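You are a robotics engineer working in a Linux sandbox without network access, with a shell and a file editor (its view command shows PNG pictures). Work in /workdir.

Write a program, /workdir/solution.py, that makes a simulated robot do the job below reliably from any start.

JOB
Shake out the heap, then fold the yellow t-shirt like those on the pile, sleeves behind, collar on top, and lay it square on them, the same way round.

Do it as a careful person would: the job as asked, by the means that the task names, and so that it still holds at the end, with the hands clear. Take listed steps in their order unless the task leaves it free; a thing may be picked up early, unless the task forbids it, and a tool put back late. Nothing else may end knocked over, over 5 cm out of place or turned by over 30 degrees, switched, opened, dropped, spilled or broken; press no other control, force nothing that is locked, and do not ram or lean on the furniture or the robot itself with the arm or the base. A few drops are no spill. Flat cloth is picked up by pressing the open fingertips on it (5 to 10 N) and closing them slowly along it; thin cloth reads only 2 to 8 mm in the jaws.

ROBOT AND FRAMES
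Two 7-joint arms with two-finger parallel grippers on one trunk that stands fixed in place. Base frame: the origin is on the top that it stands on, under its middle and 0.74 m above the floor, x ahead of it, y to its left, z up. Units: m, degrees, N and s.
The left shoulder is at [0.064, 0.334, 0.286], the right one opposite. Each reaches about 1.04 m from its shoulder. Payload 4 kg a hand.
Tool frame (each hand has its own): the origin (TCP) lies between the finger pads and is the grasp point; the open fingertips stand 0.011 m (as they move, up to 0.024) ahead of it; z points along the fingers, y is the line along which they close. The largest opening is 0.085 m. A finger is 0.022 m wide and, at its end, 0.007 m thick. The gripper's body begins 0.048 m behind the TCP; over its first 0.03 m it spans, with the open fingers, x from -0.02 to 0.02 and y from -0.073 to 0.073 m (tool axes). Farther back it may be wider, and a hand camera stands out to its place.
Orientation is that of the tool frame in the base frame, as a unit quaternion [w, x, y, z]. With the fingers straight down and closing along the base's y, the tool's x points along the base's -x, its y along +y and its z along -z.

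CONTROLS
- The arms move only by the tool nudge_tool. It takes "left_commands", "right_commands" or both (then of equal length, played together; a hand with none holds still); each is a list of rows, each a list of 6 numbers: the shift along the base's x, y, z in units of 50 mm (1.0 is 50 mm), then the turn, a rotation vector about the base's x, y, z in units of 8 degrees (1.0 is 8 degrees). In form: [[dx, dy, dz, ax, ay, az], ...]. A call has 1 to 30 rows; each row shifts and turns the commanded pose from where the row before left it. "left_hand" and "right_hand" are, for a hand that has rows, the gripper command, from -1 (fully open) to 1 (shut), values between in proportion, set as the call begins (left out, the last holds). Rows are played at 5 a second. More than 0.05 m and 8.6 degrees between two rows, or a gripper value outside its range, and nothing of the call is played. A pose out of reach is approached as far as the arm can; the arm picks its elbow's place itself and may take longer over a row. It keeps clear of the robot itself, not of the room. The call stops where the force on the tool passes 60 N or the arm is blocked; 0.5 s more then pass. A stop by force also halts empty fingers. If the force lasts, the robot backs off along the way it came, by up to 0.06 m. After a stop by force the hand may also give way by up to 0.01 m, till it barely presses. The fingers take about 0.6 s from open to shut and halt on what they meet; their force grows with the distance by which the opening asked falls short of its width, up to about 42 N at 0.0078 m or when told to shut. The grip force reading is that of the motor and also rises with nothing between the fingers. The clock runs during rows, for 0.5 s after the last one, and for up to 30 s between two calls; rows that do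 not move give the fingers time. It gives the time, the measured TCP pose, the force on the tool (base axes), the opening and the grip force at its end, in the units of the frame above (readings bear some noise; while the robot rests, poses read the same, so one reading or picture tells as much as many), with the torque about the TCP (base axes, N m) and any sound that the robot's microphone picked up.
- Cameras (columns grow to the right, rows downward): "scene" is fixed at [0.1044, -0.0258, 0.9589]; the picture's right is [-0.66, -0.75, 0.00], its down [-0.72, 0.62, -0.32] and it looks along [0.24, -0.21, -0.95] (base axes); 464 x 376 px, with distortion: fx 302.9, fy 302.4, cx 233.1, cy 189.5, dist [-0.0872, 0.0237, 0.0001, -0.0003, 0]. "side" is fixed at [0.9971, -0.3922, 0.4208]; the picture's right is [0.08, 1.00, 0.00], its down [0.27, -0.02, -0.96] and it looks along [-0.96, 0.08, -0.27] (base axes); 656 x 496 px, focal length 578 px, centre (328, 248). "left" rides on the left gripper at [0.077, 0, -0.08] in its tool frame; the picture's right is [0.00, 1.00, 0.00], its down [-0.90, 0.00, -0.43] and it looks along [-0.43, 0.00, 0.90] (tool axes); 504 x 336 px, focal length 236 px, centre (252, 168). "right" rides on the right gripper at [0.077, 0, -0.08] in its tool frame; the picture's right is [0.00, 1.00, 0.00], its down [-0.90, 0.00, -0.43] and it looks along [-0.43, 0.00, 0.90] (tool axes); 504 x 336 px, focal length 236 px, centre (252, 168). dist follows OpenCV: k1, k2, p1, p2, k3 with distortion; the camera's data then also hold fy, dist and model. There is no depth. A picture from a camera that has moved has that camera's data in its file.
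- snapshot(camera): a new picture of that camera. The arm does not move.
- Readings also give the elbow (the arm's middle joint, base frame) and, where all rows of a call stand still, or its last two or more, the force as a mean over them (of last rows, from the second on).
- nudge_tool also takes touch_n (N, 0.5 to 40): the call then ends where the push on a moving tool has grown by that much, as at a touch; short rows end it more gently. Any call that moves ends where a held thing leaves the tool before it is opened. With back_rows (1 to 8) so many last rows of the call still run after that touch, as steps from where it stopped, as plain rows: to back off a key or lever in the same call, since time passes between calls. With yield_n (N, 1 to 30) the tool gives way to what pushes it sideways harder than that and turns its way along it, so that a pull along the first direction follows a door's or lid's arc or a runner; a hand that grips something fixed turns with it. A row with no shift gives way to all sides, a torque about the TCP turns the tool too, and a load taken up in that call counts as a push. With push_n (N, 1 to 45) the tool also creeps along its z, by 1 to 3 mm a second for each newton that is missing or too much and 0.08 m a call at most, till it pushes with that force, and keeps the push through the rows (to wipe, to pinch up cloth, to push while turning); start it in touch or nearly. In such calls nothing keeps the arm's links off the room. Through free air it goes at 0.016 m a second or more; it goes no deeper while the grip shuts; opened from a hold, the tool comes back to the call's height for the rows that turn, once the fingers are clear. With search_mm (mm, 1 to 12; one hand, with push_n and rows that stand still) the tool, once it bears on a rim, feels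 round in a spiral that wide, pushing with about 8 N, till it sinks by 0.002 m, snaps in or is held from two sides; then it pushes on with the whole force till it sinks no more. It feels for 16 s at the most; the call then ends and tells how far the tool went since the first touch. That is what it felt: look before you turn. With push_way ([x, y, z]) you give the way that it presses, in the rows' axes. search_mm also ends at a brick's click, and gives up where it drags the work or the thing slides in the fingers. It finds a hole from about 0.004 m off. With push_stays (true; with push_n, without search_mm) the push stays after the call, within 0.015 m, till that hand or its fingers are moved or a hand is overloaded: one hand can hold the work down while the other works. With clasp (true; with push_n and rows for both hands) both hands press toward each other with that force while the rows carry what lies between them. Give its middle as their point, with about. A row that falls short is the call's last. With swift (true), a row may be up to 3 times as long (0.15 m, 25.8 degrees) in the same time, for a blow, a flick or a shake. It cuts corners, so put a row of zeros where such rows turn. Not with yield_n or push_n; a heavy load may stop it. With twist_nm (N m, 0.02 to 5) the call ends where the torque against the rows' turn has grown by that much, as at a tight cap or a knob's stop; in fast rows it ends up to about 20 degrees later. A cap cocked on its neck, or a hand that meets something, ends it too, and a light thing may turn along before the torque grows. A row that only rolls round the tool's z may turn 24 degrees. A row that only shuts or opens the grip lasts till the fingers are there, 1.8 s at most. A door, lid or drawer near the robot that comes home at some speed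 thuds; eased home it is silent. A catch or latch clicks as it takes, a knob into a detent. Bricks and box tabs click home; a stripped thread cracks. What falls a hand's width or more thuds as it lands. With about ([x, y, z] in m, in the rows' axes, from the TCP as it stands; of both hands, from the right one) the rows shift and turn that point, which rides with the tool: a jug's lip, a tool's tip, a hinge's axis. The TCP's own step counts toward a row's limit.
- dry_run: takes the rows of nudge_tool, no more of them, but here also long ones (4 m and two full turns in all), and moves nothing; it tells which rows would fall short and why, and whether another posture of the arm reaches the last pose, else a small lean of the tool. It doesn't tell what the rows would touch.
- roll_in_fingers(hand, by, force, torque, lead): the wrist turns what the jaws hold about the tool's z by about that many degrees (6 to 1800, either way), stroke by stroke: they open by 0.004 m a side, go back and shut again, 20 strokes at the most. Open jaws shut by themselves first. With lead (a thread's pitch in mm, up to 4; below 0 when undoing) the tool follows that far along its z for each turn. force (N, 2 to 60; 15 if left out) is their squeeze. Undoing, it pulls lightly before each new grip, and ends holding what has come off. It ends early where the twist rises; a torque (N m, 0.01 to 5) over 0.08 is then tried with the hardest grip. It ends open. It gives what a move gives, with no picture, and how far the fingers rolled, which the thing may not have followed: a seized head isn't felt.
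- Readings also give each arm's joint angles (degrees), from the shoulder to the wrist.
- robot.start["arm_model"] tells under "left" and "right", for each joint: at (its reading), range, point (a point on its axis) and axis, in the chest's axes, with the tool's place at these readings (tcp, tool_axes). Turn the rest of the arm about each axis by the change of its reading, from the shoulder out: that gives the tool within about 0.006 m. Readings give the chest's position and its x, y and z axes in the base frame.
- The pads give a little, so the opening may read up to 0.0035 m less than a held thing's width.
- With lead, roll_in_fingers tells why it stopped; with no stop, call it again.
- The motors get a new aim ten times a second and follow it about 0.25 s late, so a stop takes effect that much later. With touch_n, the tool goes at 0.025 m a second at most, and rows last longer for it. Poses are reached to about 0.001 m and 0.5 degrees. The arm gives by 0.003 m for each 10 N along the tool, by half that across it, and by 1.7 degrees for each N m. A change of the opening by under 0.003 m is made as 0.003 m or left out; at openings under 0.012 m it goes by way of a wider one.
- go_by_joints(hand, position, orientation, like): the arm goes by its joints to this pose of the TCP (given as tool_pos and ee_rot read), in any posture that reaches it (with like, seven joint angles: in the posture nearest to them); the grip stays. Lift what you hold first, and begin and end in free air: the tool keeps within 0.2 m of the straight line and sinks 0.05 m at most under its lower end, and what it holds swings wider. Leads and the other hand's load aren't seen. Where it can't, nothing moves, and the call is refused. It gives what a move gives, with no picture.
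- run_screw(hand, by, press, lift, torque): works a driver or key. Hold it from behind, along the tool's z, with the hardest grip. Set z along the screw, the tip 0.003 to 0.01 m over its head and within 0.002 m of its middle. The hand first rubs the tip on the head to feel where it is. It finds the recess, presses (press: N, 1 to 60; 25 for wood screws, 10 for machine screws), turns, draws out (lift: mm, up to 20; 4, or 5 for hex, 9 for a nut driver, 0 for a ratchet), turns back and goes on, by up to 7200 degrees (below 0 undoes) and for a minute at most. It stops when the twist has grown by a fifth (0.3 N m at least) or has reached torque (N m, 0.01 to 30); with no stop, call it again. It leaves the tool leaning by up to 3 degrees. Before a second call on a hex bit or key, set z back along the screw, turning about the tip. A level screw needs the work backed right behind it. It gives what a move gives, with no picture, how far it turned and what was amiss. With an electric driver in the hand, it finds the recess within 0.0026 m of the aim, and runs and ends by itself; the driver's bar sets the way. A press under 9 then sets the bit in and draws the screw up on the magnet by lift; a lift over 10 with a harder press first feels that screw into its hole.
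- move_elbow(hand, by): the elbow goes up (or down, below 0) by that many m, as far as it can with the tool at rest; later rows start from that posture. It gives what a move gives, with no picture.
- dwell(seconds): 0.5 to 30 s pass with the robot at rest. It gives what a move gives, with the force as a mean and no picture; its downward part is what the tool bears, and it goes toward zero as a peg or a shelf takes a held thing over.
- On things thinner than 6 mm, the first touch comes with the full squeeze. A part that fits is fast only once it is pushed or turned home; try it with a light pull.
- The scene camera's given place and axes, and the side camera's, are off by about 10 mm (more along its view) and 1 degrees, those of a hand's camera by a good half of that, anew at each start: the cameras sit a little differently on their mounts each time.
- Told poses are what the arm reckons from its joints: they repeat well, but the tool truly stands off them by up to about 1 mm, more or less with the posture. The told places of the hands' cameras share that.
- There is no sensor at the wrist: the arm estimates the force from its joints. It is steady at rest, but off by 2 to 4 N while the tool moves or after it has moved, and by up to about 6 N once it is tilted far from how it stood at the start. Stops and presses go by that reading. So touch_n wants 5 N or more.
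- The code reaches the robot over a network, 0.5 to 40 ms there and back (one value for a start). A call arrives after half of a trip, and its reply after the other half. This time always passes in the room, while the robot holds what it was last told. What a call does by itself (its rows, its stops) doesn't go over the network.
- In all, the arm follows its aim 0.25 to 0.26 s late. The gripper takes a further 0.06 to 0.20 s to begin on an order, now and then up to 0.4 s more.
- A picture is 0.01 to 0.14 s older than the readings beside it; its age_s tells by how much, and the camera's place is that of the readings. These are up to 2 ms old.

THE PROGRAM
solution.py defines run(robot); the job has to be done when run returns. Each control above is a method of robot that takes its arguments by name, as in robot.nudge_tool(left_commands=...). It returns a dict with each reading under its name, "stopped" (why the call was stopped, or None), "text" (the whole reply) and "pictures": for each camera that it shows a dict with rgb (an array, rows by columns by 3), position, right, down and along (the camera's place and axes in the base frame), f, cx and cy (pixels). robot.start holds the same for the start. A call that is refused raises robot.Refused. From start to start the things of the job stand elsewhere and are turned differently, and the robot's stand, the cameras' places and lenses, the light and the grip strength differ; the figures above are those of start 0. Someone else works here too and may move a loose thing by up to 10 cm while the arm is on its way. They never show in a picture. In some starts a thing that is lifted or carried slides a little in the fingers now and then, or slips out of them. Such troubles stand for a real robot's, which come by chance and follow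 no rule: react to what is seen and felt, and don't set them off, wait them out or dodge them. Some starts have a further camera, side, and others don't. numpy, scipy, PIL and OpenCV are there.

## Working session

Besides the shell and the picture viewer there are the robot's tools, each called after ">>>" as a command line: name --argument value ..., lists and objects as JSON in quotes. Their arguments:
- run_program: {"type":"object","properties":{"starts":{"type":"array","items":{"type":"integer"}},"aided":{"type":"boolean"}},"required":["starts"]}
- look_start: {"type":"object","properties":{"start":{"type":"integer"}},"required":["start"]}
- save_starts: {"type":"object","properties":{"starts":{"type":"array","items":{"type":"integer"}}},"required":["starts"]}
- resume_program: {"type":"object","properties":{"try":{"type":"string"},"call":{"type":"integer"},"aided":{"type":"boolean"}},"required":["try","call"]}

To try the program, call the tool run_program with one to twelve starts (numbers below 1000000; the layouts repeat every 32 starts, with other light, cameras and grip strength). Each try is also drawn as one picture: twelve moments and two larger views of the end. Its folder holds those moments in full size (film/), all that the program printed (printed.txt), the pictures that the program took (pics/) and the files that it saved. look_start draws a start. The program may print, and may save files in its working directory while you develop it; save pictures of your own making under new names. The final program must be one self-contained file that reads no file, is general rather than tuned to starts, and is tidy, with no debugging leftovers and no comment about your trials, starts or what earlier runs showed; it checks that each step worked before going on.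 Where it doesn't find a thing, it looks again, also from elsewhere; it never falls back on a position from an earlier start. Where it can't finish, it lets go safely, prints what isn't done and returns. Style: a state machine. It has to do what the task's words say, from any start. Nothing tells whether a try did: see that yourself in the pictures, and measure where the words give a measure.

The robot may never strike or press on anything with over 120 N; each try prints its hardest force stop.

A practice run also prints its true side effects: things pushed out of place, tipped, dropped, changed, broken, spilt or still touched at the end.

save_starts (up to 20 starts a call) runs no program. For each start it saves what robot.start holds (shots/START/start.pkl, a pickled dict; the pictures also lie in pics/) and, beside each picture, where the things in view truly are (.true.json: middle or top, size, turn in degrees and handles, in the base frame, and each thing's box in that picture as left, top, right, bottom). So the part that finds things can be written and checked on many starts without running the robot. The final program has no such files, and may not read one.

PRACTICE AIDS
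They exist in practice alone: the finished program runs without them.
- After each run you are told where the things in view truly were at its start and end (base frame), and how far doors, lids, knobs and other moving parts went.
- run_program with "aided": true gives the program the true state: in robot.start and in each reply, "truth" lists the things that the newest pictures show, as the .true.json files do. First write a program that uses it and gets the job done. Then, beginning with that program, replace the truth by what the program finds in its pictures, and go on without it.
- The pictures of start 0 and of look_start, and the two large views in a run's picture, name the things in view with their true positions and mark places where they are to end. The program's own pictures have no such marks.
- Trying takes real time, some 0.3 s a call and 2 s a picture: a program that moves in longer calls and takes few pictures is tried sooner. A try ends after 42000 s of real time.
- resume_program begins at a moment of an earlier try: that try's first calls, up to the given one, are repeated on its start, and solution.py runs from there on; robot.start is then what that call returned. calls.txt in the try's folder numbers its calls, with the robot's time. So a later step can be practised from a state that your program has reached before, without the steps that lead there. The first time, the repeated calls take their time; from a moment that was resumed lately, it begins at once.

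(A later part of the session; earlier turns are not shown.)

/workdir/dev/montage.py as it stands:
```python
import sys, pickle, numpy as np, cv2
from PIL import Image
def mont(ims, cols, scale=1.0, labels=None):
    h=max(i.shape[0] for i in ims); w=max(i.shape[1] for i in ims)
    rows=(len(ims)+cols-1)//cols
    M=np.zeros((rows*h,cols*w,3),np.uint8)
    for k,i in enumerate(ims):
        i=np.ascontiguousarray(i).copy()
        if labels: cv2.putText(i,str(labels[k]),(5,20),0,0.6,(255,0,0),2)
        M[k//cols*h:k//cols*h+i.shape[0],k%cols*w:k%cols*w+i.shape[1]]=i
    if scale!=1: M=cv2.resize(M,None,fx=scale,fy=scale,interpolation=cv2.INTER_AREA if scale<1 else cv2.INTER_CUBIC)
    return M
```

```bash
cd /workdir; cat dev/exp7.py; cat dev/t2.py
```

```text
import os
def unit(deg): return np.array([np.cos(np.radians(deg)),np.sin(np.radians(deg))])
def head(v): return np.degrees(np.arctan2(v[1],v[0]))
class Frame:
    def __init__(s,o,phi): s.o=np.array(o,float); s.phi=phi; s.ev=unit(phi); s.eu=unit(phi+90)
    def xy(s,u,v): return s.o+u*s.eu+v*s.ev
    def uv(s,p): d=np.array(p)[...,:2]-s.o; return np.stack([d@s.eu,d@s.ev],-1)
    def P(s,u,v,z,yaw,tu=0,tv=0): return P(*s.xy(u,v),z,s.phi+yaw,*(tu*s.eu+tv*s.ev))
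    def T(s,*a): return tip(s.P(*a))
UP=lambda z:P(0,0,z)
class Stop(Exception): pass
def elbow(b,h):
    if abs(b.last[h+'_joint angles'][2])>35: b.note(b.robot.move_elbow(hand=h,by=0.3),'elbow')
def tip(p): return p-P(*(0.024*orient(*p[3:]).apply([0,0,1])))
def pinch(b,poses,w=0.036,via={},lift=0.06,z0=0.0,slack={}):
    k={h[0]+'g':G(w) for h in poses}
    b.move(**{h:via.get(h,[])+[p+UP(lift+z0)] for h,p in poses.items()},**k,tag='hover')
    for h in poses: elbow(b,h)
    for h in poses: b.snap(h,'hover')
    b.move(**{h:p+UP(0.003+z0+0.011*np.sin(np.radians(np.linalg.norm(p[4:])))) for h,p in poses.items()},tag='approach',step=0.03)
    b.nudge('press',push_n=7,**{h+'_commands':[[0]*6,[0]*6,[float(v)/0.05 for v in slack.get(h,(0,0))]+[0]*4] for h in poses})
    b.grip('both' if len(poses)==2 else list(poses)[0],1,1,push_n=7)
    for h in poses: b.snap(h,'pinched')
    if min(b.last[h+'_opening'] for h in poses)<0.0008:
        b.snap('side','empty'); raise Stop()
def corners(b,tag):
    b.snap('side',tag); return np.array(b.truth['own_corners'])
def let_go(b,paths,w=0.024):
    b.grip('both' if len(paths)==2 else list(paths)[0],G(w),1)
    b.move(**paths,tag='clear',step=0.06)
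def look(b,tag,x=0.30,y=-0.12,z=0.5):
    b.move(right=[b.pose('right')*[1,1,0,1,1,1]+UP(0.22),P(x,y,z,0,11,0)],left=[b.pose('left')*[1,1,0,1,1,1]+UP(0.22),P(0.36,0.3,0.3,0)],rg=-1)
    for h in SIDES: elbow(b,h)
    pic=b.snap('right',tag); corners(b,tag)
    return pts_of(shirt_map(pic,0.008))
def edges(p,phi=-5,lo=0.04,hi=0.22):
    F=Frame(p.mean(0),phi)
    for _ in range(2):
        q=F.uv(p); v0=np.percentile(q[:,1],0.5); V=np.arange(lo,hi,0.01)+v0
        E=np.array([(lambda u:(u.min(),u.max()))(q[np.abs(q[:,1]-v)<0.003,0]) for v in V])
        a,c=np.polyfit(V,E.mean(1),1); F=Frame(F.xy(c+a*v0,v0),F.phi+np.degrees(np.arctan(a)))
    q=F.uv(p); prof=[(lambda u:np.round([u.min(),u.max()],3).tolist() if len(u) else None)(q[np.abs(q[:,1]-v)<0.003,0]) for v in np.arange(0.01,0.48,0.04)]
    say('edges',F.o.round(3),round(F.phi,1),'len',q[:,1].max().round(3),prof)
    return F,q

def s_tips(b):
    YC=-0.16; half=0.24
    W=[(0.63,0.43,25),(0.62,0.3,15),(0.5,0.2,5),(0.36,0.13,-5),(0.24,0.08,-20)]
    go=lambda V:b.move(left=[P(x,YC+half,z,-10,t) for x,z,t in V],right=[P(x,YC-half,z,10,t) for x,z,t in V],step=0.07)
    go(W); c=corners(b,'tips'); e=c[:2,0].max()-0.53
    if e>0: go([(max(0.24-e*1.2,0.18),0.08,-30)])
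    let_go(b,{h:[b.pose(h)+P(0.02,0,0.12)] for h in SIDES},0.03)
def s_hem(b):
    c=corners(b,'tips'); l,r=sorted(c[:2,:2],key=lambda p:-p[1]); F=Frame((l+r)/2,head(l-r)-90); d=np.linalg.norm(l-r)/2-0.01
    pinch(b,{'left':F.T(d,-0.01,0,135),'right':F.T(-d,-0.01,0,-135)},slack={'left':-0.012*F.eu,'right':0.012*F.eu})
    T=Frame((0.125,-0.11),-6); d=0.153
    def way(W): return dict(left=[T.T(d+e,v,z,y,0,t) for v,z,y,t,e in W],right=[T.T(-d-e,v,z,-y,0,t) for v,z,y,t,e in W])
    b.move(**way([(0.36,0.18,110,10,0),(0.39,0.5,90,35,0)]),step=0.08)
    b.snap('side','hemhold')
    b.move(**way([(0.52,0.48,90,35,0),(0.51,0.28,90,15,0),(0.38,0.16,80,0,0),(0.2,0.08,60,-15,0),(0.1,0.045,45,-25,0),(0.035,0.018,45,-33,-0.003)]),step=0.07)
    b.snap('side','draped'); b.snap('left','draped')
    let_go(b,way([(0.025,0.024,45,-33,0.008),(0.005,0.02,45,-36,0.026),(0.005,0.1,45,-36,0.026)]))
def side_way(F,sg,m,v,yaw,tv,lean0=0,lean=35,uf=0.109,z1=0.016,shift=0.018):
    """m: material point at the inner finger; F: frame before the pinch"""
    u1=2*uf-m; zt=min(0.04,0.02+0.15*(m-u1))
    f=lambda u,z,t:F.T(sg*(u+shift),v,z,yaw,sg*t,tv)
    way=[f(m-0.008,zt*0.7,lean0),f(m-0.03,zt,lean0+(lean-lean0)*0.2),f(u1+0.02,zt,lean),f(u1,z1,lean)]
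    return way,[f(u1-0.012,z1+0.008,lean),f(u1-0.03,z1+0.015,lean),f(u1-0.03,0.12,lean)]
def cuff(q,sg):
    k=q[(q[:,1]>0.27)]; t=k[np.argmax(k@[sg*0.97,0.24])]; k=k[np.abs(k[:,1]-(t[1]-0.022))<0.008]
    return np.array([(k[:,0]*sg).max(),t[1]-0.022])
def hem_edge(q,sg): return (q[np.abs(q[:,1]-0.035)<0.005,0]*sg).max()
def s_left(b):
    F,q=edges(look(b,'flat')); uh=hem_edge(q,1); us,vs=cuff(q,1); say('left',uh,us,vs)
    if q[:,1].max()<0.4 or us<0.2: raise Stop()
    H=F.T(uh-0.003,0.028,0,0,0,-15); S=F.T(us-0.005,vs,0,0)
    pinch(b,{'left':H,'right':S},via={'left':[F.T(uh+0.05,0.1,0.25,0,0,-15)],'right':[F.T(0.1,vs,0.3,0)]})
    h,h2=side_way(F,1,uh-0.021,0.028,0,-15); s,s2=side_way(F,1,us-0.023,vs,0,0)
    b.move(left=h,right=s,step=0.04,turn=8)
    b.snap('side','fold'); b.snap('left','fold')
    let_go(b,dict(left=h2,right=s2))
def half_frame(p):
    F,q=edges(p); V=np.arange(0.04,0.22,0.01); E=[q[np.abs(q[:,1]-v)<0.003,0].min() for v in V]; a,c=np.polyfit(V,E,1)
    F=Frame(F.xy(c,0),F.phi+np.degrees(np.arctan(a))); F=Frame(F.xy(0.175,0),F.phi); return F,F.uv(p)
def s_right(b):
    F,q=half_frame(look(b,'left')); us,vs=cuff(q,-1); say('right',us,vs,F.o,F.phi)
    pinch(b,{'right':F.T(-us+0.005,vs,0,0)})
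    s,s2=side_way(F,-1,us-0.023,vs,0,0,z1=0.024)
    b.move(right=s,step=0.04,turn=8); b.snap('side','fold')
    let_go(b,dict(right=s2))
    p=look(b,'sleeve'); _,q0=edges(p)
    if np.ptp(q0[q0[:,1]<0.1,0])<0.24: return
    c=np.array(b.truth['own_corners']); r=min(c[:2],key=lambda p:p[1]); F=Frame(F.xy(-0.018,0),F.phi); u,v=F.uv(r); say('corner',u,v,r)
    if u>-0.075: return
    q=F.uv(p); uh=hem_edge(q,-1)
    if -u<uh-0.02: raise Stop()
    pinch(b,{'right':F.T(-uh+0.003,0.028,0,0,0,-27)},via={'right':[F.T(-uh,0.1,0.25,0,0,-27)]})
    h,h2=side_way(F,-1,0.154,0.028,0,-27,shift=0.01)
    b.move(right=h,step=0.04,turn=8); b.snap('side','fold')
    let_go(b,dict(right=h2))
def s_half(b):
    F,q=edges(look(b,'strip'),hi=0.4); wd=np.ptp(q[:,0]); hem=q[np.abs(q[:,1]-0.025)<0.005,0]
    if wd>0.26: raise Stop()
    ul,ur=hem.max()-0.024,hem.min()+0.024
    def both(W): return dict(left=[F.T(ul,v,z,-90,tu,tv) for v,z,tu,tv in W],right=[F.T(ur,v,z,-90,tu,tv) for v,z,tu,tv in W])
    k=both([(0.12,0.25,-18,0),(0.006,0,-18,0)])
    pinch(b,{h:v[1] for h,v in k.items()},via={h:v[:1] for h,v in k.items()},w=0.04,z0=0.004)
    b.move(**both([(0.015,0.04,-18,0),(0.08,0.085,-14,0),(0.22,0.11,-5,0)]),step=0.048,turn=8)
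    b.snap('left','mid'); b.snap('side','mid')
    b.move(**both([(0.36,0.09,0,-5),(0.405,0.035,0,-15)]),step=0.048,turn=8)
    b.snap('side','half')
    let_go(b,both([(0.417,0.043,0,-15),(0.44,0.05,0,-10),(0.44,0.14,0,0)]))
def rect(p):
    (cx,cy),_,a=cv2.minAreaRect((p*1000).astype(np.float32)); F=Frame((cx/1000,cy/1000),(a+45)%90-45); q=F.uv(p)
    lo,hi=np.percentile(q,0.2,axis=0),np.percentile(q,99.8,axis=0); say('rect',F.o,F.phi,lo,hi)
    return Frame(F.xy((lo[0]+hi[0])/2,lo[1]),F.phi),hi-lo
def s_carry(b):
    F,size=rect(look(b,'packet',0.4,-0.11,0.36)); d=0.078
    def both(W): return dict(left=[f.T(d,v,z,90,-8,tv) for f,v,z,tv in W],right=[f.T(-d,v,z,-90,8,tv) for f,v,z,tv in W])
    q=both([(F,0,0.2,0),(F,0.012,0,0)])
    pinch(b,{h:v[1] for h,v in q.items()},via={h:v[:1] for h,v in q.items()},w=0.055,z0=0.01)
    T=Frame((0.344,0.289),-18) if 'ST' not in os.environ else Frame((0.35,0.3),-10)
    b.move(**both([(F,0.02,0.08,0),(F,0.07,0.2,0),(F,0.1,0.32,0)]),step=0.048,turn=8)
    b.snap('side','lifted')
    b.move(**both([(T,0.0,0.32,-15),(T,-0.14,0.30,-25)]),step=0.048,turn=8)
    b.snap('side','over'); b.snap('scene','over')
    b.move(**both([(T,-0.14,0.26,-25),(T,-0.08,0.215,-20),(T,0.01,0.15,-15),(T,0.07,0.095,-15),(T,0.1,0.058,-20)]),step=0.035,turn=8)
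    b.snap('scene','placed'); b.snap('side','placed')
    let_go(b,both([(T,0.115,0.07,-20),(T,0.14,0.085,-20),(T,0.14,0.16,-10)]),0.035)
    b.move(left=P(T.o[0]-0.03,T.o[1],0.36,0,11),right=P(0.5,-0.2,0.25,-30),lg=-1)
    b.snap('left','end'); b.snap('scene','end'); b.snap('side','end')
STAGES=[s_tips,s_hem,s_left,s_right,s_half,s_carry]
def run(robot):
    b=Bot(robot); a,z=map(int,os.environ.get('ST','0,6').split(','))
    try:
        for k in range(a,z):
            say('STAGE',k); STAGES[k](b)
            if 'ST' in os.environ: robot.store('st%d'%(k+1))
    except Stop: print('stopped in stage',k)
import sys; sys.path.insert(0,'/workdir/dev')
from kin import *
from clear import chain,clearance,samp
print(np.degrees(ARMS['left'].lim).round().tolist())
def T(x,y,z,yaw,tx=0,ty=0): return np.array([x,y,z,yaw,tx,ty],float)
def unit(d): return np.array([np.cos(np.radians(d)),np.sin(np.radians(d))])
def FT(o,phi,u,v,z,yaw,tu,tv): ev,eu=unit(phi),unit(phi+90); return T(*(np.array(o)+u*eu+v*ev),z,phi+yaw,*(tu*eu+tv*ev))
def up(h,q,n=60):
    A=ARMS[h]; p,R=A.fk(q)[:2]
    for i in range(n):
        x,Q,P,ax=A.fk(q); nv=np.linalg.svd(np.r_[np.cross(ax,x-P).T,ax.T])[2][-1]
        c=[A.step(q+0.05*g*nv,p,R) for g in(-1,1)]; z=[A.fk(k)[2][3][2] for k in c]
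        if max(z)<=P[3][2]+1e-5: break
        q=c[int(np.argmax(z))]
    return q
def follow(h,way,q=None,show=True):
    A=ARMS[h]; st=pickle.load(open('/workdir/shots/0/start.pkl','rb'))
    if q is None: q=np.radians(st[h+'_joint angles'])
    p,R=A.fk(q)[:2]; cur=np.r_[p+0.024*R[:,2],-180,0,0]
    for k,w in enumerate(way):
        err=0
        for t in np.linspace(0,1,12)[1:]:
            g=cur+(w-cur)*t; R=orient(*g[3:]).as_matrix(); q=A.step(q,g[:3]-0.024*R[:,2],R,iters=6)
            x,Q=A.fk(q)[:2]; err=max(err,np.linalg.norm(x-g[:3]+0.024*R[:,2])+0.3*Rot.from_matrix(R@Q.T).magnitude())
        cur=w
        if k<2: q=up(h,q)
        if show: print(h[0],np.round(w,2).tolist(),'q',np.degrees(q).round().astype(int).tolist(),'elb',A.fk(q)[2][3].round(2),'wd %.2f'%np.linalg.norm(A.fk(q)[2][5]-[0.06,0.33 if h=='left' else -0.33,0.286]),'ERR %.3f'%err if err>0.003 else '')
    return q
if __name__=='__main__':
  for pile in [(0.29,0.334,29),(0.344,0.289,-18),(0.373,0.204,-6)]:
   for h,s in(('left',1),('right',-1)):
    for y0,dy in ((0,-s),(-180*s,-s),(180*s,-s)):
        F=((0.49,-0.13),-5); G=(pile[:2],pile[2])
        way=[T(0.36,0.2*s-0.1,0.3,y0/2),FT(*F,0.1*s,0,0,y0,0,0),FT(*F,0.1*s,0,0.04,y0,-55*s,0),FT(*F,0.1*s,-0.08,0.27,y0+90*dy,-80*s,0),FT(*G,0.1*s,0.12,0.27,y0+90*dy,-80*s,0),FT(*G,0.1*s,-0.08,0.07,y0+170*dy,-55*s,0)]
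        print(pile,y0); follow(h,way)
```

```bash
cd /workdir; cat dev/mock.py; cat dev/kin.py
```

```text
"""python3 dev/mock.py PROG SEED INIT [NAME]; INIT: heap | tips | side | file.pkl"""
import sys,pickle,os,time,copy; sys.path.insert(0,'/workdir/dev')
from kin import *
from render import *
from clear import chain,clearance,samp
from montage import mont,Image
class Refused(Exception): pass
HS=('left','right')
CAMR=np.array([[0,1,0],[-0.9035,0,-0.4286],[-0.4286,0,0.9035]])
def tipz(w): return 0.024-0.013*(w/0.085)**2.4
def obox(p,R,c,h):
    V=np.array([[a,b,d] for a in(-1,1) for b in(-1,1) for d in(-1,1)])*h+c
    return V@R.T+p,np.array([[1,5,7],[1,7,3],[0,1,3],[0,3,2],[4,6,7],[4,7,5],[0,4,5],[0,5,1],[2,3,7],[2,7,6],[0,2,6],[0,6,4]])
class Mock:
    Refused=Refused
    def __init__(s,seed):
        st=pickle.load(open(f'/workdir/shots/{seed%32}/start.pkl','rb')); s.rs=rs=np.random.RandomState(seed)
        s.q={h:np.radians(st[h+'_joint angles']) for h in HS}; s.t=0; s.w={h:0.085 for h in HS}; s.wc=dict(s.w)
        s.c=Cloth((rs.uniform(0.29,0.39),rs.uniform(0.205,0.33),rs.uniform(-15,25)),lgb=float(os.environ.get('LGB',0.02)))
        s.hold={h:None for h in HS}; s.film=[]; s.F=np.zeros((2,3)); s.warn=[]; s.am=st['arm_model']
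        e=float(os.environ.get('CAMERR',1)); s.cerr={h:(rs.randn(3)*0.003*e,Rot.from_rotvec(rs.randn(3)*0.33*e,degrees=True).as_matrix()) for h in HS}
        s.view=lookat([1.05,-0.2,0.85],[0.36,-0.07,0.1],f=400); s.sleep=0
    def fk(s,h): return ARMS[h].fk(s.q[h])[:2]
    def bodies(s,skip=None):
        out=[]
        for h in HS:
            pts,p,R=chain(h,s.q[h]); w=max(s.w[h],0.003); z=tipz(w)
            for sg in(-1,1):
                out.append((obox(p,R,[0,sg*(w/2+0.0035),z-0.019],[0.011,0.0035,0.019]),(50,50,52)))
                for k in range(3): out.append((obox(p,R,[0,sg*(w/2+0.012+0.006*k),z-0.04-0.012*k],[0.014,0.007,0.007]),(40,40,42)))
            if h!=skip:
                out.append((tube(p-0.05*R[:,2],p-0.15*R[:,2],0.04),(40,40,42))); out.append((obox(p,R,[0.077,0,-0.1],[0.012,0.02,0.02]),(40,40,42)))
            for k,(a,b) in enumerate(zip(pts[:4],pts[1:5])):
                if h!=skip or k<3: out.append((tube(a,b,0.044),(215,215,215)))
        return out
    def truth(s):
        x=s.c.x[:,:3].astype(float); r=lambda u,v:x[near(u,v)].round(3).tolist(); px,py,pa=s.c.pile
        return [dict(name='yellow t-shirt',own_corners=[r(-0.175,0),r(0.175,0),r(0.253,0.385),r(-0.253,0.385)],neck=r(0,0.46),lies_open=0,top_z=round(x[:,2].max(),3),centre=x.mean(0).tolist()),
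                dict(name='folded blue t-shirt',centre=[px,py,0.031],yaw=pa+90)]
    def read(s,text='',stop=None):
        r={'time':round(s.t,1),'stopped':stop,'text':text,'pictures':{},'truth':s.truth(),'arm_model':s.am}
        for k,h in enumerate(HS):
            p,R,P,_=ARMS[h].fk(s.q[h]); x,y,z,w=Rot.from_matrix(R).as_quat(); f=s.F[k]*np.array([3,3,1])+s.rs.randn(3)*0.3
            r.update({h+'_tool_pos':list(p),h+'_ee_rot':[w,x,y,z],h+'_joint angles':list(np.degrees(s.q[h])),h+'_opening':round(s.w[h],4),h+'_ft_force':f.round(1).tolist(),h+'_elbow':list(P[3]),h+'_grip_force':0})
        return r
    def capture(s,h):
        p,R=s.fk(h); L=(s.c.x[:,:3]-p)@R; w=s.w[h]; z=tipz(w)
        low=s.c.x[:,2]<0.06; pressed=s.pressed.get(h)
        m=(np.abs(L[:,0])<0.013)&(np.abs(L[:,1])<w/2+0.005)&(L[:,2]>-0.03)&(L[:,2]<z+(0.02 if pressed else 0.002))&(s.c.att<0)
        if not m.any(): return
        L0=L[m]; L1=L0.copy(); y=L0[:,1]; mid=(y.max()+y.min())/2; half=(y.max()-y.min())/2
        L1[:,1]=np.sign(y-mid)*0.001
        if pressed: L1[:,2]=0.022-(half-np.abs(y-mid))+np.minimum(L0[:,2]-L0[:,2].max(),0)
        s.hold[h]=[np.where(m)[0],L0,L1,w,min(0.01,0.0015+0.0003*m.sum())]; s.c.att[m]=HS.index(h); s.c.ap[m]=s.c.x[m]
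    def run(s,goal,T,speed=0.14):
        n=int(round(T*100)); a={h:s.fk(h) for h in HS}
        for h,(p,R) in goal.items(): s.q[h]=ARMS[h].step(s.q[h],p,R,iters=6)
        b={h:s.fk(h) for h in HS}; rv={h:Rot.from_matrix(b[h][1]@a[h][1].T).as_rotvec() for h in HS}; F=0
        for i in range(n):
            for h in HS:
                H=s.hold[h]; lo=H[4] if H else 0; to=max(s.wc[h],lo); s.w[h]+=np.clip(to-s.w[h],-speed*0.01,0.0014)
                if H and s.wc[h]>0.012 and s.w[h]>lo+0.006: s.c.att[H[0]]=-1; s.hold[h]=H=None
                if H:
                    t=(i+1)/n; ang=np.linalg.norm(rv[h]); R=rodr(rv[h]/max(ang,1e-9),ang*t)@a[h][1]; p=a[h][0]+(b[h][0]-a[h][0])*t
                    s.sm[h]=(p,R) if h not in s.sm else (s.sm[h][0]*0.88+0.12*p,s.sm[h][1]*0.88+0.12*R); p,R=s.sm[h]
                    f=np.clip((H[3]-s.w[h])/max(H[3]-lo,1e-6),0,1) if s.wc[h]<=0.012 else 1
                    X=(H[1]+(H[2]-H[1])*f)@R.T+p; X[:,2]=np.maximum(X[:,2],0.001); s.c.av[H[0],:3]=(X-s.c.ap[H[0],:3])/20; s.sleep=0
                else: s.sm.pop(h,None)
            if s.sleep<60: F=s.c.tick(); s.sleep=s.sleep+1 if np.abs(s.c.v).mean()<0.004 else 0; s.F=s.F*0.8+0.2*F
        s.t+=T
        d=clearance(s.q['left'],s.q['right'])
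        if d[0]<0.11: s.txt.add('ARMS %.2f %s %s'%d)
        for h in HS:
            pts,p,R=chain(h,s.q[h]); S=np.r_[samp(pts[2:]),[p+R@[0.085,0,-0.09]]]
            if np.hypot(S[:,0],S[:,1]).min()<0.09: s.txt.add('POLE '+h)
            lo=S[S[:,2]<0.35]
            if len(lo) and np.linalg.norm(lo[:,:2]-pts[0][:2],axis=1).min()<0.11: s.txt.add('OWNBASE '+h)
            if p[2]+R[2,2]*tipz(s.w[h])<s.ground(p)-0.004: s.txt.add('GROUND '+h)
    sm={}
    def ground(s,p):
        px,py,pa=s.c.pile; d=Rot.from_euler('z',-pa,degrees=True).apply([p[0]-px,p[1]-py,0])
        return 0.041 if abs(d[0])<0.125 and abs(d[1])<0.11 else 0 if p[0]<0.56 else -1
    def nudge_tool(s,**k):
        s.txt=set(); s.pressed={}; s.sm=dict(s.sm); rows={h:np.array(k[h+'_commands'],float) for h in HS if k.get(h+'_commands') is not None}
        n={len(v) for v in rows.values()}; assert len(n)==1; n=n.pop(); assert 1<=n<=30
        m=3 if k.get('swift') else 1; goal={h:s.fk(h) for h in rows}; closing=False
        assert not(k.get('swift') and 'push_n' in k)
        for h,v in rows.items():
            if np.linalg.norm(v[:,:3],axis=1).max()>m or np.linalg.norm(v[:,3:],axis=1).max()*8>8.6*m: raise Refused('row too long')
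            if 'push_n' in k:
                p,R=goal[h]; d=(p[2]-max(s.ground(p),0)-0.003)/-R[2,2]-tipz(s.w[h])
                if d<0.02 and s.ground(p)>=0: goal[h]=(p+R[:,2]*d,R); s.pressed[h]=True
        if 'push_n' in k: s.run(goal,0.1)
        for h in rows:
            if k.get(h+'_hand') is not None:
                g=k[h+'_hand']; assert -1<=g<=1; s.wc[h]=0.085*(1-g)/2
                if s.wc[h]<0.01 and not s.hold[h] and s.w[h]>0.012: s.capture(h); closing=True
        worst=0
        for i in range(n):
            for h,v in rows.items(): p,R=goal[h]; goal[h]=(p+v[i,:3]*0.05,Rot.from_rotvec(v[i,3:]*8,degrees=True).as_matrix()@R)
            s.run(goal,0.2,0.06)
            for h in rows:
                x,Q=s.fk(h); e=np.linalg.norm(x-goal[h][0])+0.3*Rot.from_matrix(goal[h][1]@Q.T).magnitude()
                if e>0.004: s.txt.add('SHORT %s %.2f'%(h,e))
            if os.environ.get('FILM') and i%int(os.environ['FILM'])==1: s.frame()
        if closing: s.run({},1.2,0.06)
        s.run({},0.5); s.frame(); w={t[:6]:t for t in sorted(s.txt,key=lambda t:(t[:4]!='ARMS')*t or str(1-float(t[5:9])))}; s.warn+=[(round(s.t,1),t) for t in w.values()]
        return s.read('\n'.join(w.values()))
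    def dwell(s,seconds):
        s.txt=set(); s.run({},seconds); return s.read()
    def go_by_joints(s,hand,position,orientation,like=None):
        s.txt=set(); w,x,y,z=orientation; R=Rot.from_quat([x,y,z,w]).as_matrix()
        s.q[hand]=ARMS[hand].step(np.radians(like) if like is not None else s.q[hand],np.array(position),R,iters=40); s.run({},2.0); return s.read()
    def move_elbow(s,hand,by):
        s.txt=set(); p,R=s.fk(hand); A=ARMS[hand]; q=s.q[hand]; z0=A.fk(q)[2][3][2]
        for i in range(150):
            x,Q,P,ax=A.fk(q); n=np.linalg.svd(np.r_[np.cross(ax,x-P).T,ax.T])[2][-1]
            c=[A.step(q+0.03*g*n,p,R) for g in(-1,1)]; z=[A.fk(k)[2][3][2]*np.sign(by) for k in c]
            if max(z)<=P[3][2]*np.sign(by)+1e-5 or abs(P[3][2]-z0)>=abs(by): break
            q=c[int(np.argmax(z))]
        s.q[hand]=q; s.run({},1.0); return s.read('\n'.join(s.txt))
    def frame(s): s.film.append((s.t,cv2.imencode('.jpg',render(s.c,s.view,s.bodies()))[1]))
    def snapshot(s,camera):
        r=s.read()
        if camera in HS:
            p,R=s.fk(camera); dp,dR=s.cerr[camera]
            mk=lambda o,Q:dict(position=p+R@o,right=R@Q[0],down=R@Q[1],along=R@Q[2],f=235.8,cx=252,cy=168)
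            pic=mk(np.array([0.077,0,-0.08]),CAMR); pic['rgb']=render(s.c,mk(np.array([0.077,0,-0.08])+dp,CAMR@dR),s.bodies(camera))
        else:
            pic=lookat([0.1,-0.02,0.96],[0.33,-0.1,0],(1,0,0),300) if camera=='scene' else lookat([1,-0.39,0.42],[0,-0.31,0.14],f=440); pic['rgb']=render(s.c,pic,s.bodies())
        r['pictures']={camera:pic}; return r
    def place(s,h,pose,far=1):
        if not far: s.q[h]=ARMS[h].step(s.q[h],np.array(pose[:3]),orient(*pose[3:]).as_matrix(),iters=10); return
        p0,R0_=s.fk(h); R=orient(*pose[3:]).as_matrix(); rv=Rot.from_matrix(R@R0_.T).as_rotvec()
        d=p0[:2]-[0.06,0.33 if h=='left' else -0.33]; yaw=np.degrees(np.arctan2(d[1],d[0])+s.q[h][6]*(1 if h=='right' else -1))
        for t in np.linspace(0,1,30): s.q[h]=ARMS[h].step(s.q[h],p0+(np.array(pose[:3])-p0)*t,orient(yaw+(pose[3]-yaw)*t,pose[4]*t,pose[5]*t).as_matrix())
    def init(s,kind):
        c=s.c; s.txt=set(); s.pressed={}; rs=s.rs; s.sm={}
        if kind=='heap':
            R=Rot.random(random_state=rs); c.x[:,:3]=R.apply(np.c_[UV-[0,0.24],SIDE*TH/2])*0.9+[0.31,-0.15,0.36]
            k=rs.randint(c.N); c.att[k]=0; c.ap[k]=c.x[k]; c.av[k,:3]=([0.31,-0.15,0.62]-c.x[k,:3])/1000
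            for i in range(150):
                if i==50: c.av[:]=0
                c.tick()
            c.av[k,:3]=np.array([0,0,-0.5])/3000
            for i in range(150): c.tick()
            c.att[:]=-1
            for i in range(60): c.tick()
            return
        if kind=='tips': pl,pr=[0.55,0.13,0.45,-21,30,-1],[0.55,-0.358,0.449,20,30,1]; ul,ur=np.array([0.245,0.38]),np.array([-0.245,0.38])
        sg=1
        s.place('left',pl); s.place('right',pr)
        s.q={'left':np.radians([52,9,30,79,6,65,-4]),'right':np.radians([-70,23,-91,83,32,68,1])}; s.place('left',pl,0); s.place('right',pr,0); c.set_pile((0.35,0.3,-10))
        e=(ul-ur)/np.linalg.norm(ul-ur); n=np.array([e[1],-e[0]]); n*=np.sign((np.array([0,0.24])-ul)@n)
        a=(UV-(ul+ur)/2)@e; b=(UV-ul)@n
        c.x[:,:3]=np.c_[0.56+np.maximum(-b,0),(pl[1]+pr[1])/2+a,0.44-np.maximum(b,0)]
        for h,u in(('left',ul),('right',ur)):
            m=np.linalg.norm(UV-u,axis=1)<0.016; p,R=s.fk(h); L=(c.x[m,:3]-p)@R; L1=L-L.mean(0)+[0,0,0.015]
            s.hold[h]=[np.where(m)[0],L1,L1,0.05,0.003]; c.att[m]=HS.index(h); c.ap[m]=c.x[m]; s.w[h]=0.003; s.wc[h]=0
        s.run({},1.0); s.t=0
    def sheet(s,path,t0=0,cols=6,scale=0.62,mx=36):
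        F=[f for f in s.film if f[0]>=t0]; F=[F[int(i)] for i in np.unique(np.linspace(0,len(F)-1,mx).round())]
        Image.fromarray(mont([cv2.imdecode(f[1],1) for f in F],cols,scale,['%.1f'%f[0] for f in F])).save(path)
    def store(s,name):
        f=s.film; s.film=[]; d=dict(s.__dict__); d.pop('start',None); pickle.dump(d,open(f'/workdir/mock/{name}.pkl','wb')); s.film=f
    def verdict(s):
        px,py,pa=s.c.pile; d=Rot.from_euler('z',-pa,degrees=True).apply(s.c.x[:,:3].astype(float)-[px,py,0]); lo,hi=d.min(0),d.max(0)
        return 'x %.3f %.3f (-.122 .122) y %.3f %.3f (.1075) z %.3f %.3f neck %s'%(lo[0],hi[0],lo[1],hi[1],lo[2],hi[2],d[near(0,0.46)].round(3))
if __name__=='__main__':
    prog,seed,init=sys.argv[1],int(sys.argv[2]),sys.argv[3]; name=sys.argv[4] if len(sys.argv)>4 else 'm%d'%seed
    src=open(prog).read(); D=f'/workdir/runs/{name}'; os.makedirs(D,exist_ok=True); os.makedirs('/workdir/mock',exist_ok=True); os.chdir(D)
    m=Mock(seed)
    if init.endswith('.pkl'): m.__dict__.update(pickle.load(open('/workdir/mock/'+init,'rb'))); m.warn=[]
    else: m.init(init)
    m.start=m.read(); g={'__name__':'solution'}; exec(compile(src,prog,'exec'),g); t=time.time()
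    try: g['run'](m)
    finally:
        m.frame(); m.sheet(D+'/film.png'); pickle.dump(m.film,open('film.pkl','wb')); m.store(name)
        print(name,'sim %.0f real %.0f'%(m.t,time.time()-t),m.verdict()); print(m.warn[:14])
import pickle, numpy as np
from scipy.spatial.transform import Rotation as Rot
AM=pickle.load(open('/workdir/shots/0/start.pkl','rb'))['arm_model']
CH=np.array([0,0,0.2859])
R0 = Rot.from_quat([1, 0, 0, 0])
def orient(yaw, tx, ty):
    return Rot.from_rotvec([ty, -tx, 0], degrees=True) * Rot.from_euler("z", yaw, degrees=True) * R0
def rodr(a,t):
    K=np.array([[0,-a[2],a[1]],[a[2],0,-a[0]],[-a[1],a[0],0]])
    return np.eye(3)+np.sin(t)*K+(1-np.cos(t))*K@K
class Arm:
    def __init__(s,h):
        m=AM[h]; s.q0=np.radians(m['at']); s.lim=np.radians(m['range']); s.pt=np.array(m['point'])+CH
        s.ax=np.array(m['axis']); s.ax/=np.linalg.norm(s.ax,axis=1)[:,None]
        s.tcp=np.array(m['tcp'])+CH; s.R=Rot.from_matrix(np.array(m['tool_axes']).T).as_matrix()
    def fk(s,q):
        R=np.eye(3); t=np.zeros(3); P=[];A=[]
        for i in range(7):
            P.append(R@s.pt[i]+t); A.append(R@s.ax[i])
            r=rodr(s.ax[i],q[i]-s.q0[i]); t=t+R@(s.pt[i]-r@s.pt[i]); R=R@r
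        return R@s.tcp+t,R@s.R,np.array(P),np.array(A)
    def step(s,q,p,R,ref=None,k=0.0,w=None,iters=4,damp=1e-4):
        for _ in range(iters):
            x,Q,P,A=s.fk(q)
            e=np.r_[p-x,0.3*Rot.from_matrix(R@Q.T).as_rotvec()]
            J=np.r_[np.cross(A,x-P).T,0.3*A.T]
            W=np.ones(7) if w is None else np.array(w,float)
            for _ in range(3):
                Jp=(W[:,None]*J.T)@np.linalg.inv((J*W)@J.T+damp*np.eye(6))
                dq=Jp@e
                if ref is not None: dq+=(np.eye(7)-Jp@J)@(k*(ref-q)*(W>0))
                bad=((q+dq<s.lim[:,0])|(q+dq>s.lim[:,1]))&(W>0)&((q<=s.lim[:,0]+1e-6)|(q>=s.lim[:,1]-1e-6))
                if not bad.any(): break
                W=W*~bad
            dq*=min(1,0.3/max(1e-9,np.abs(dq).max()))
            q=np.clip(q+dq,s.lim[:,0],s.lim[:,1])
        return q
ARMS={h:Arm(h) for h in('left','right')}
```

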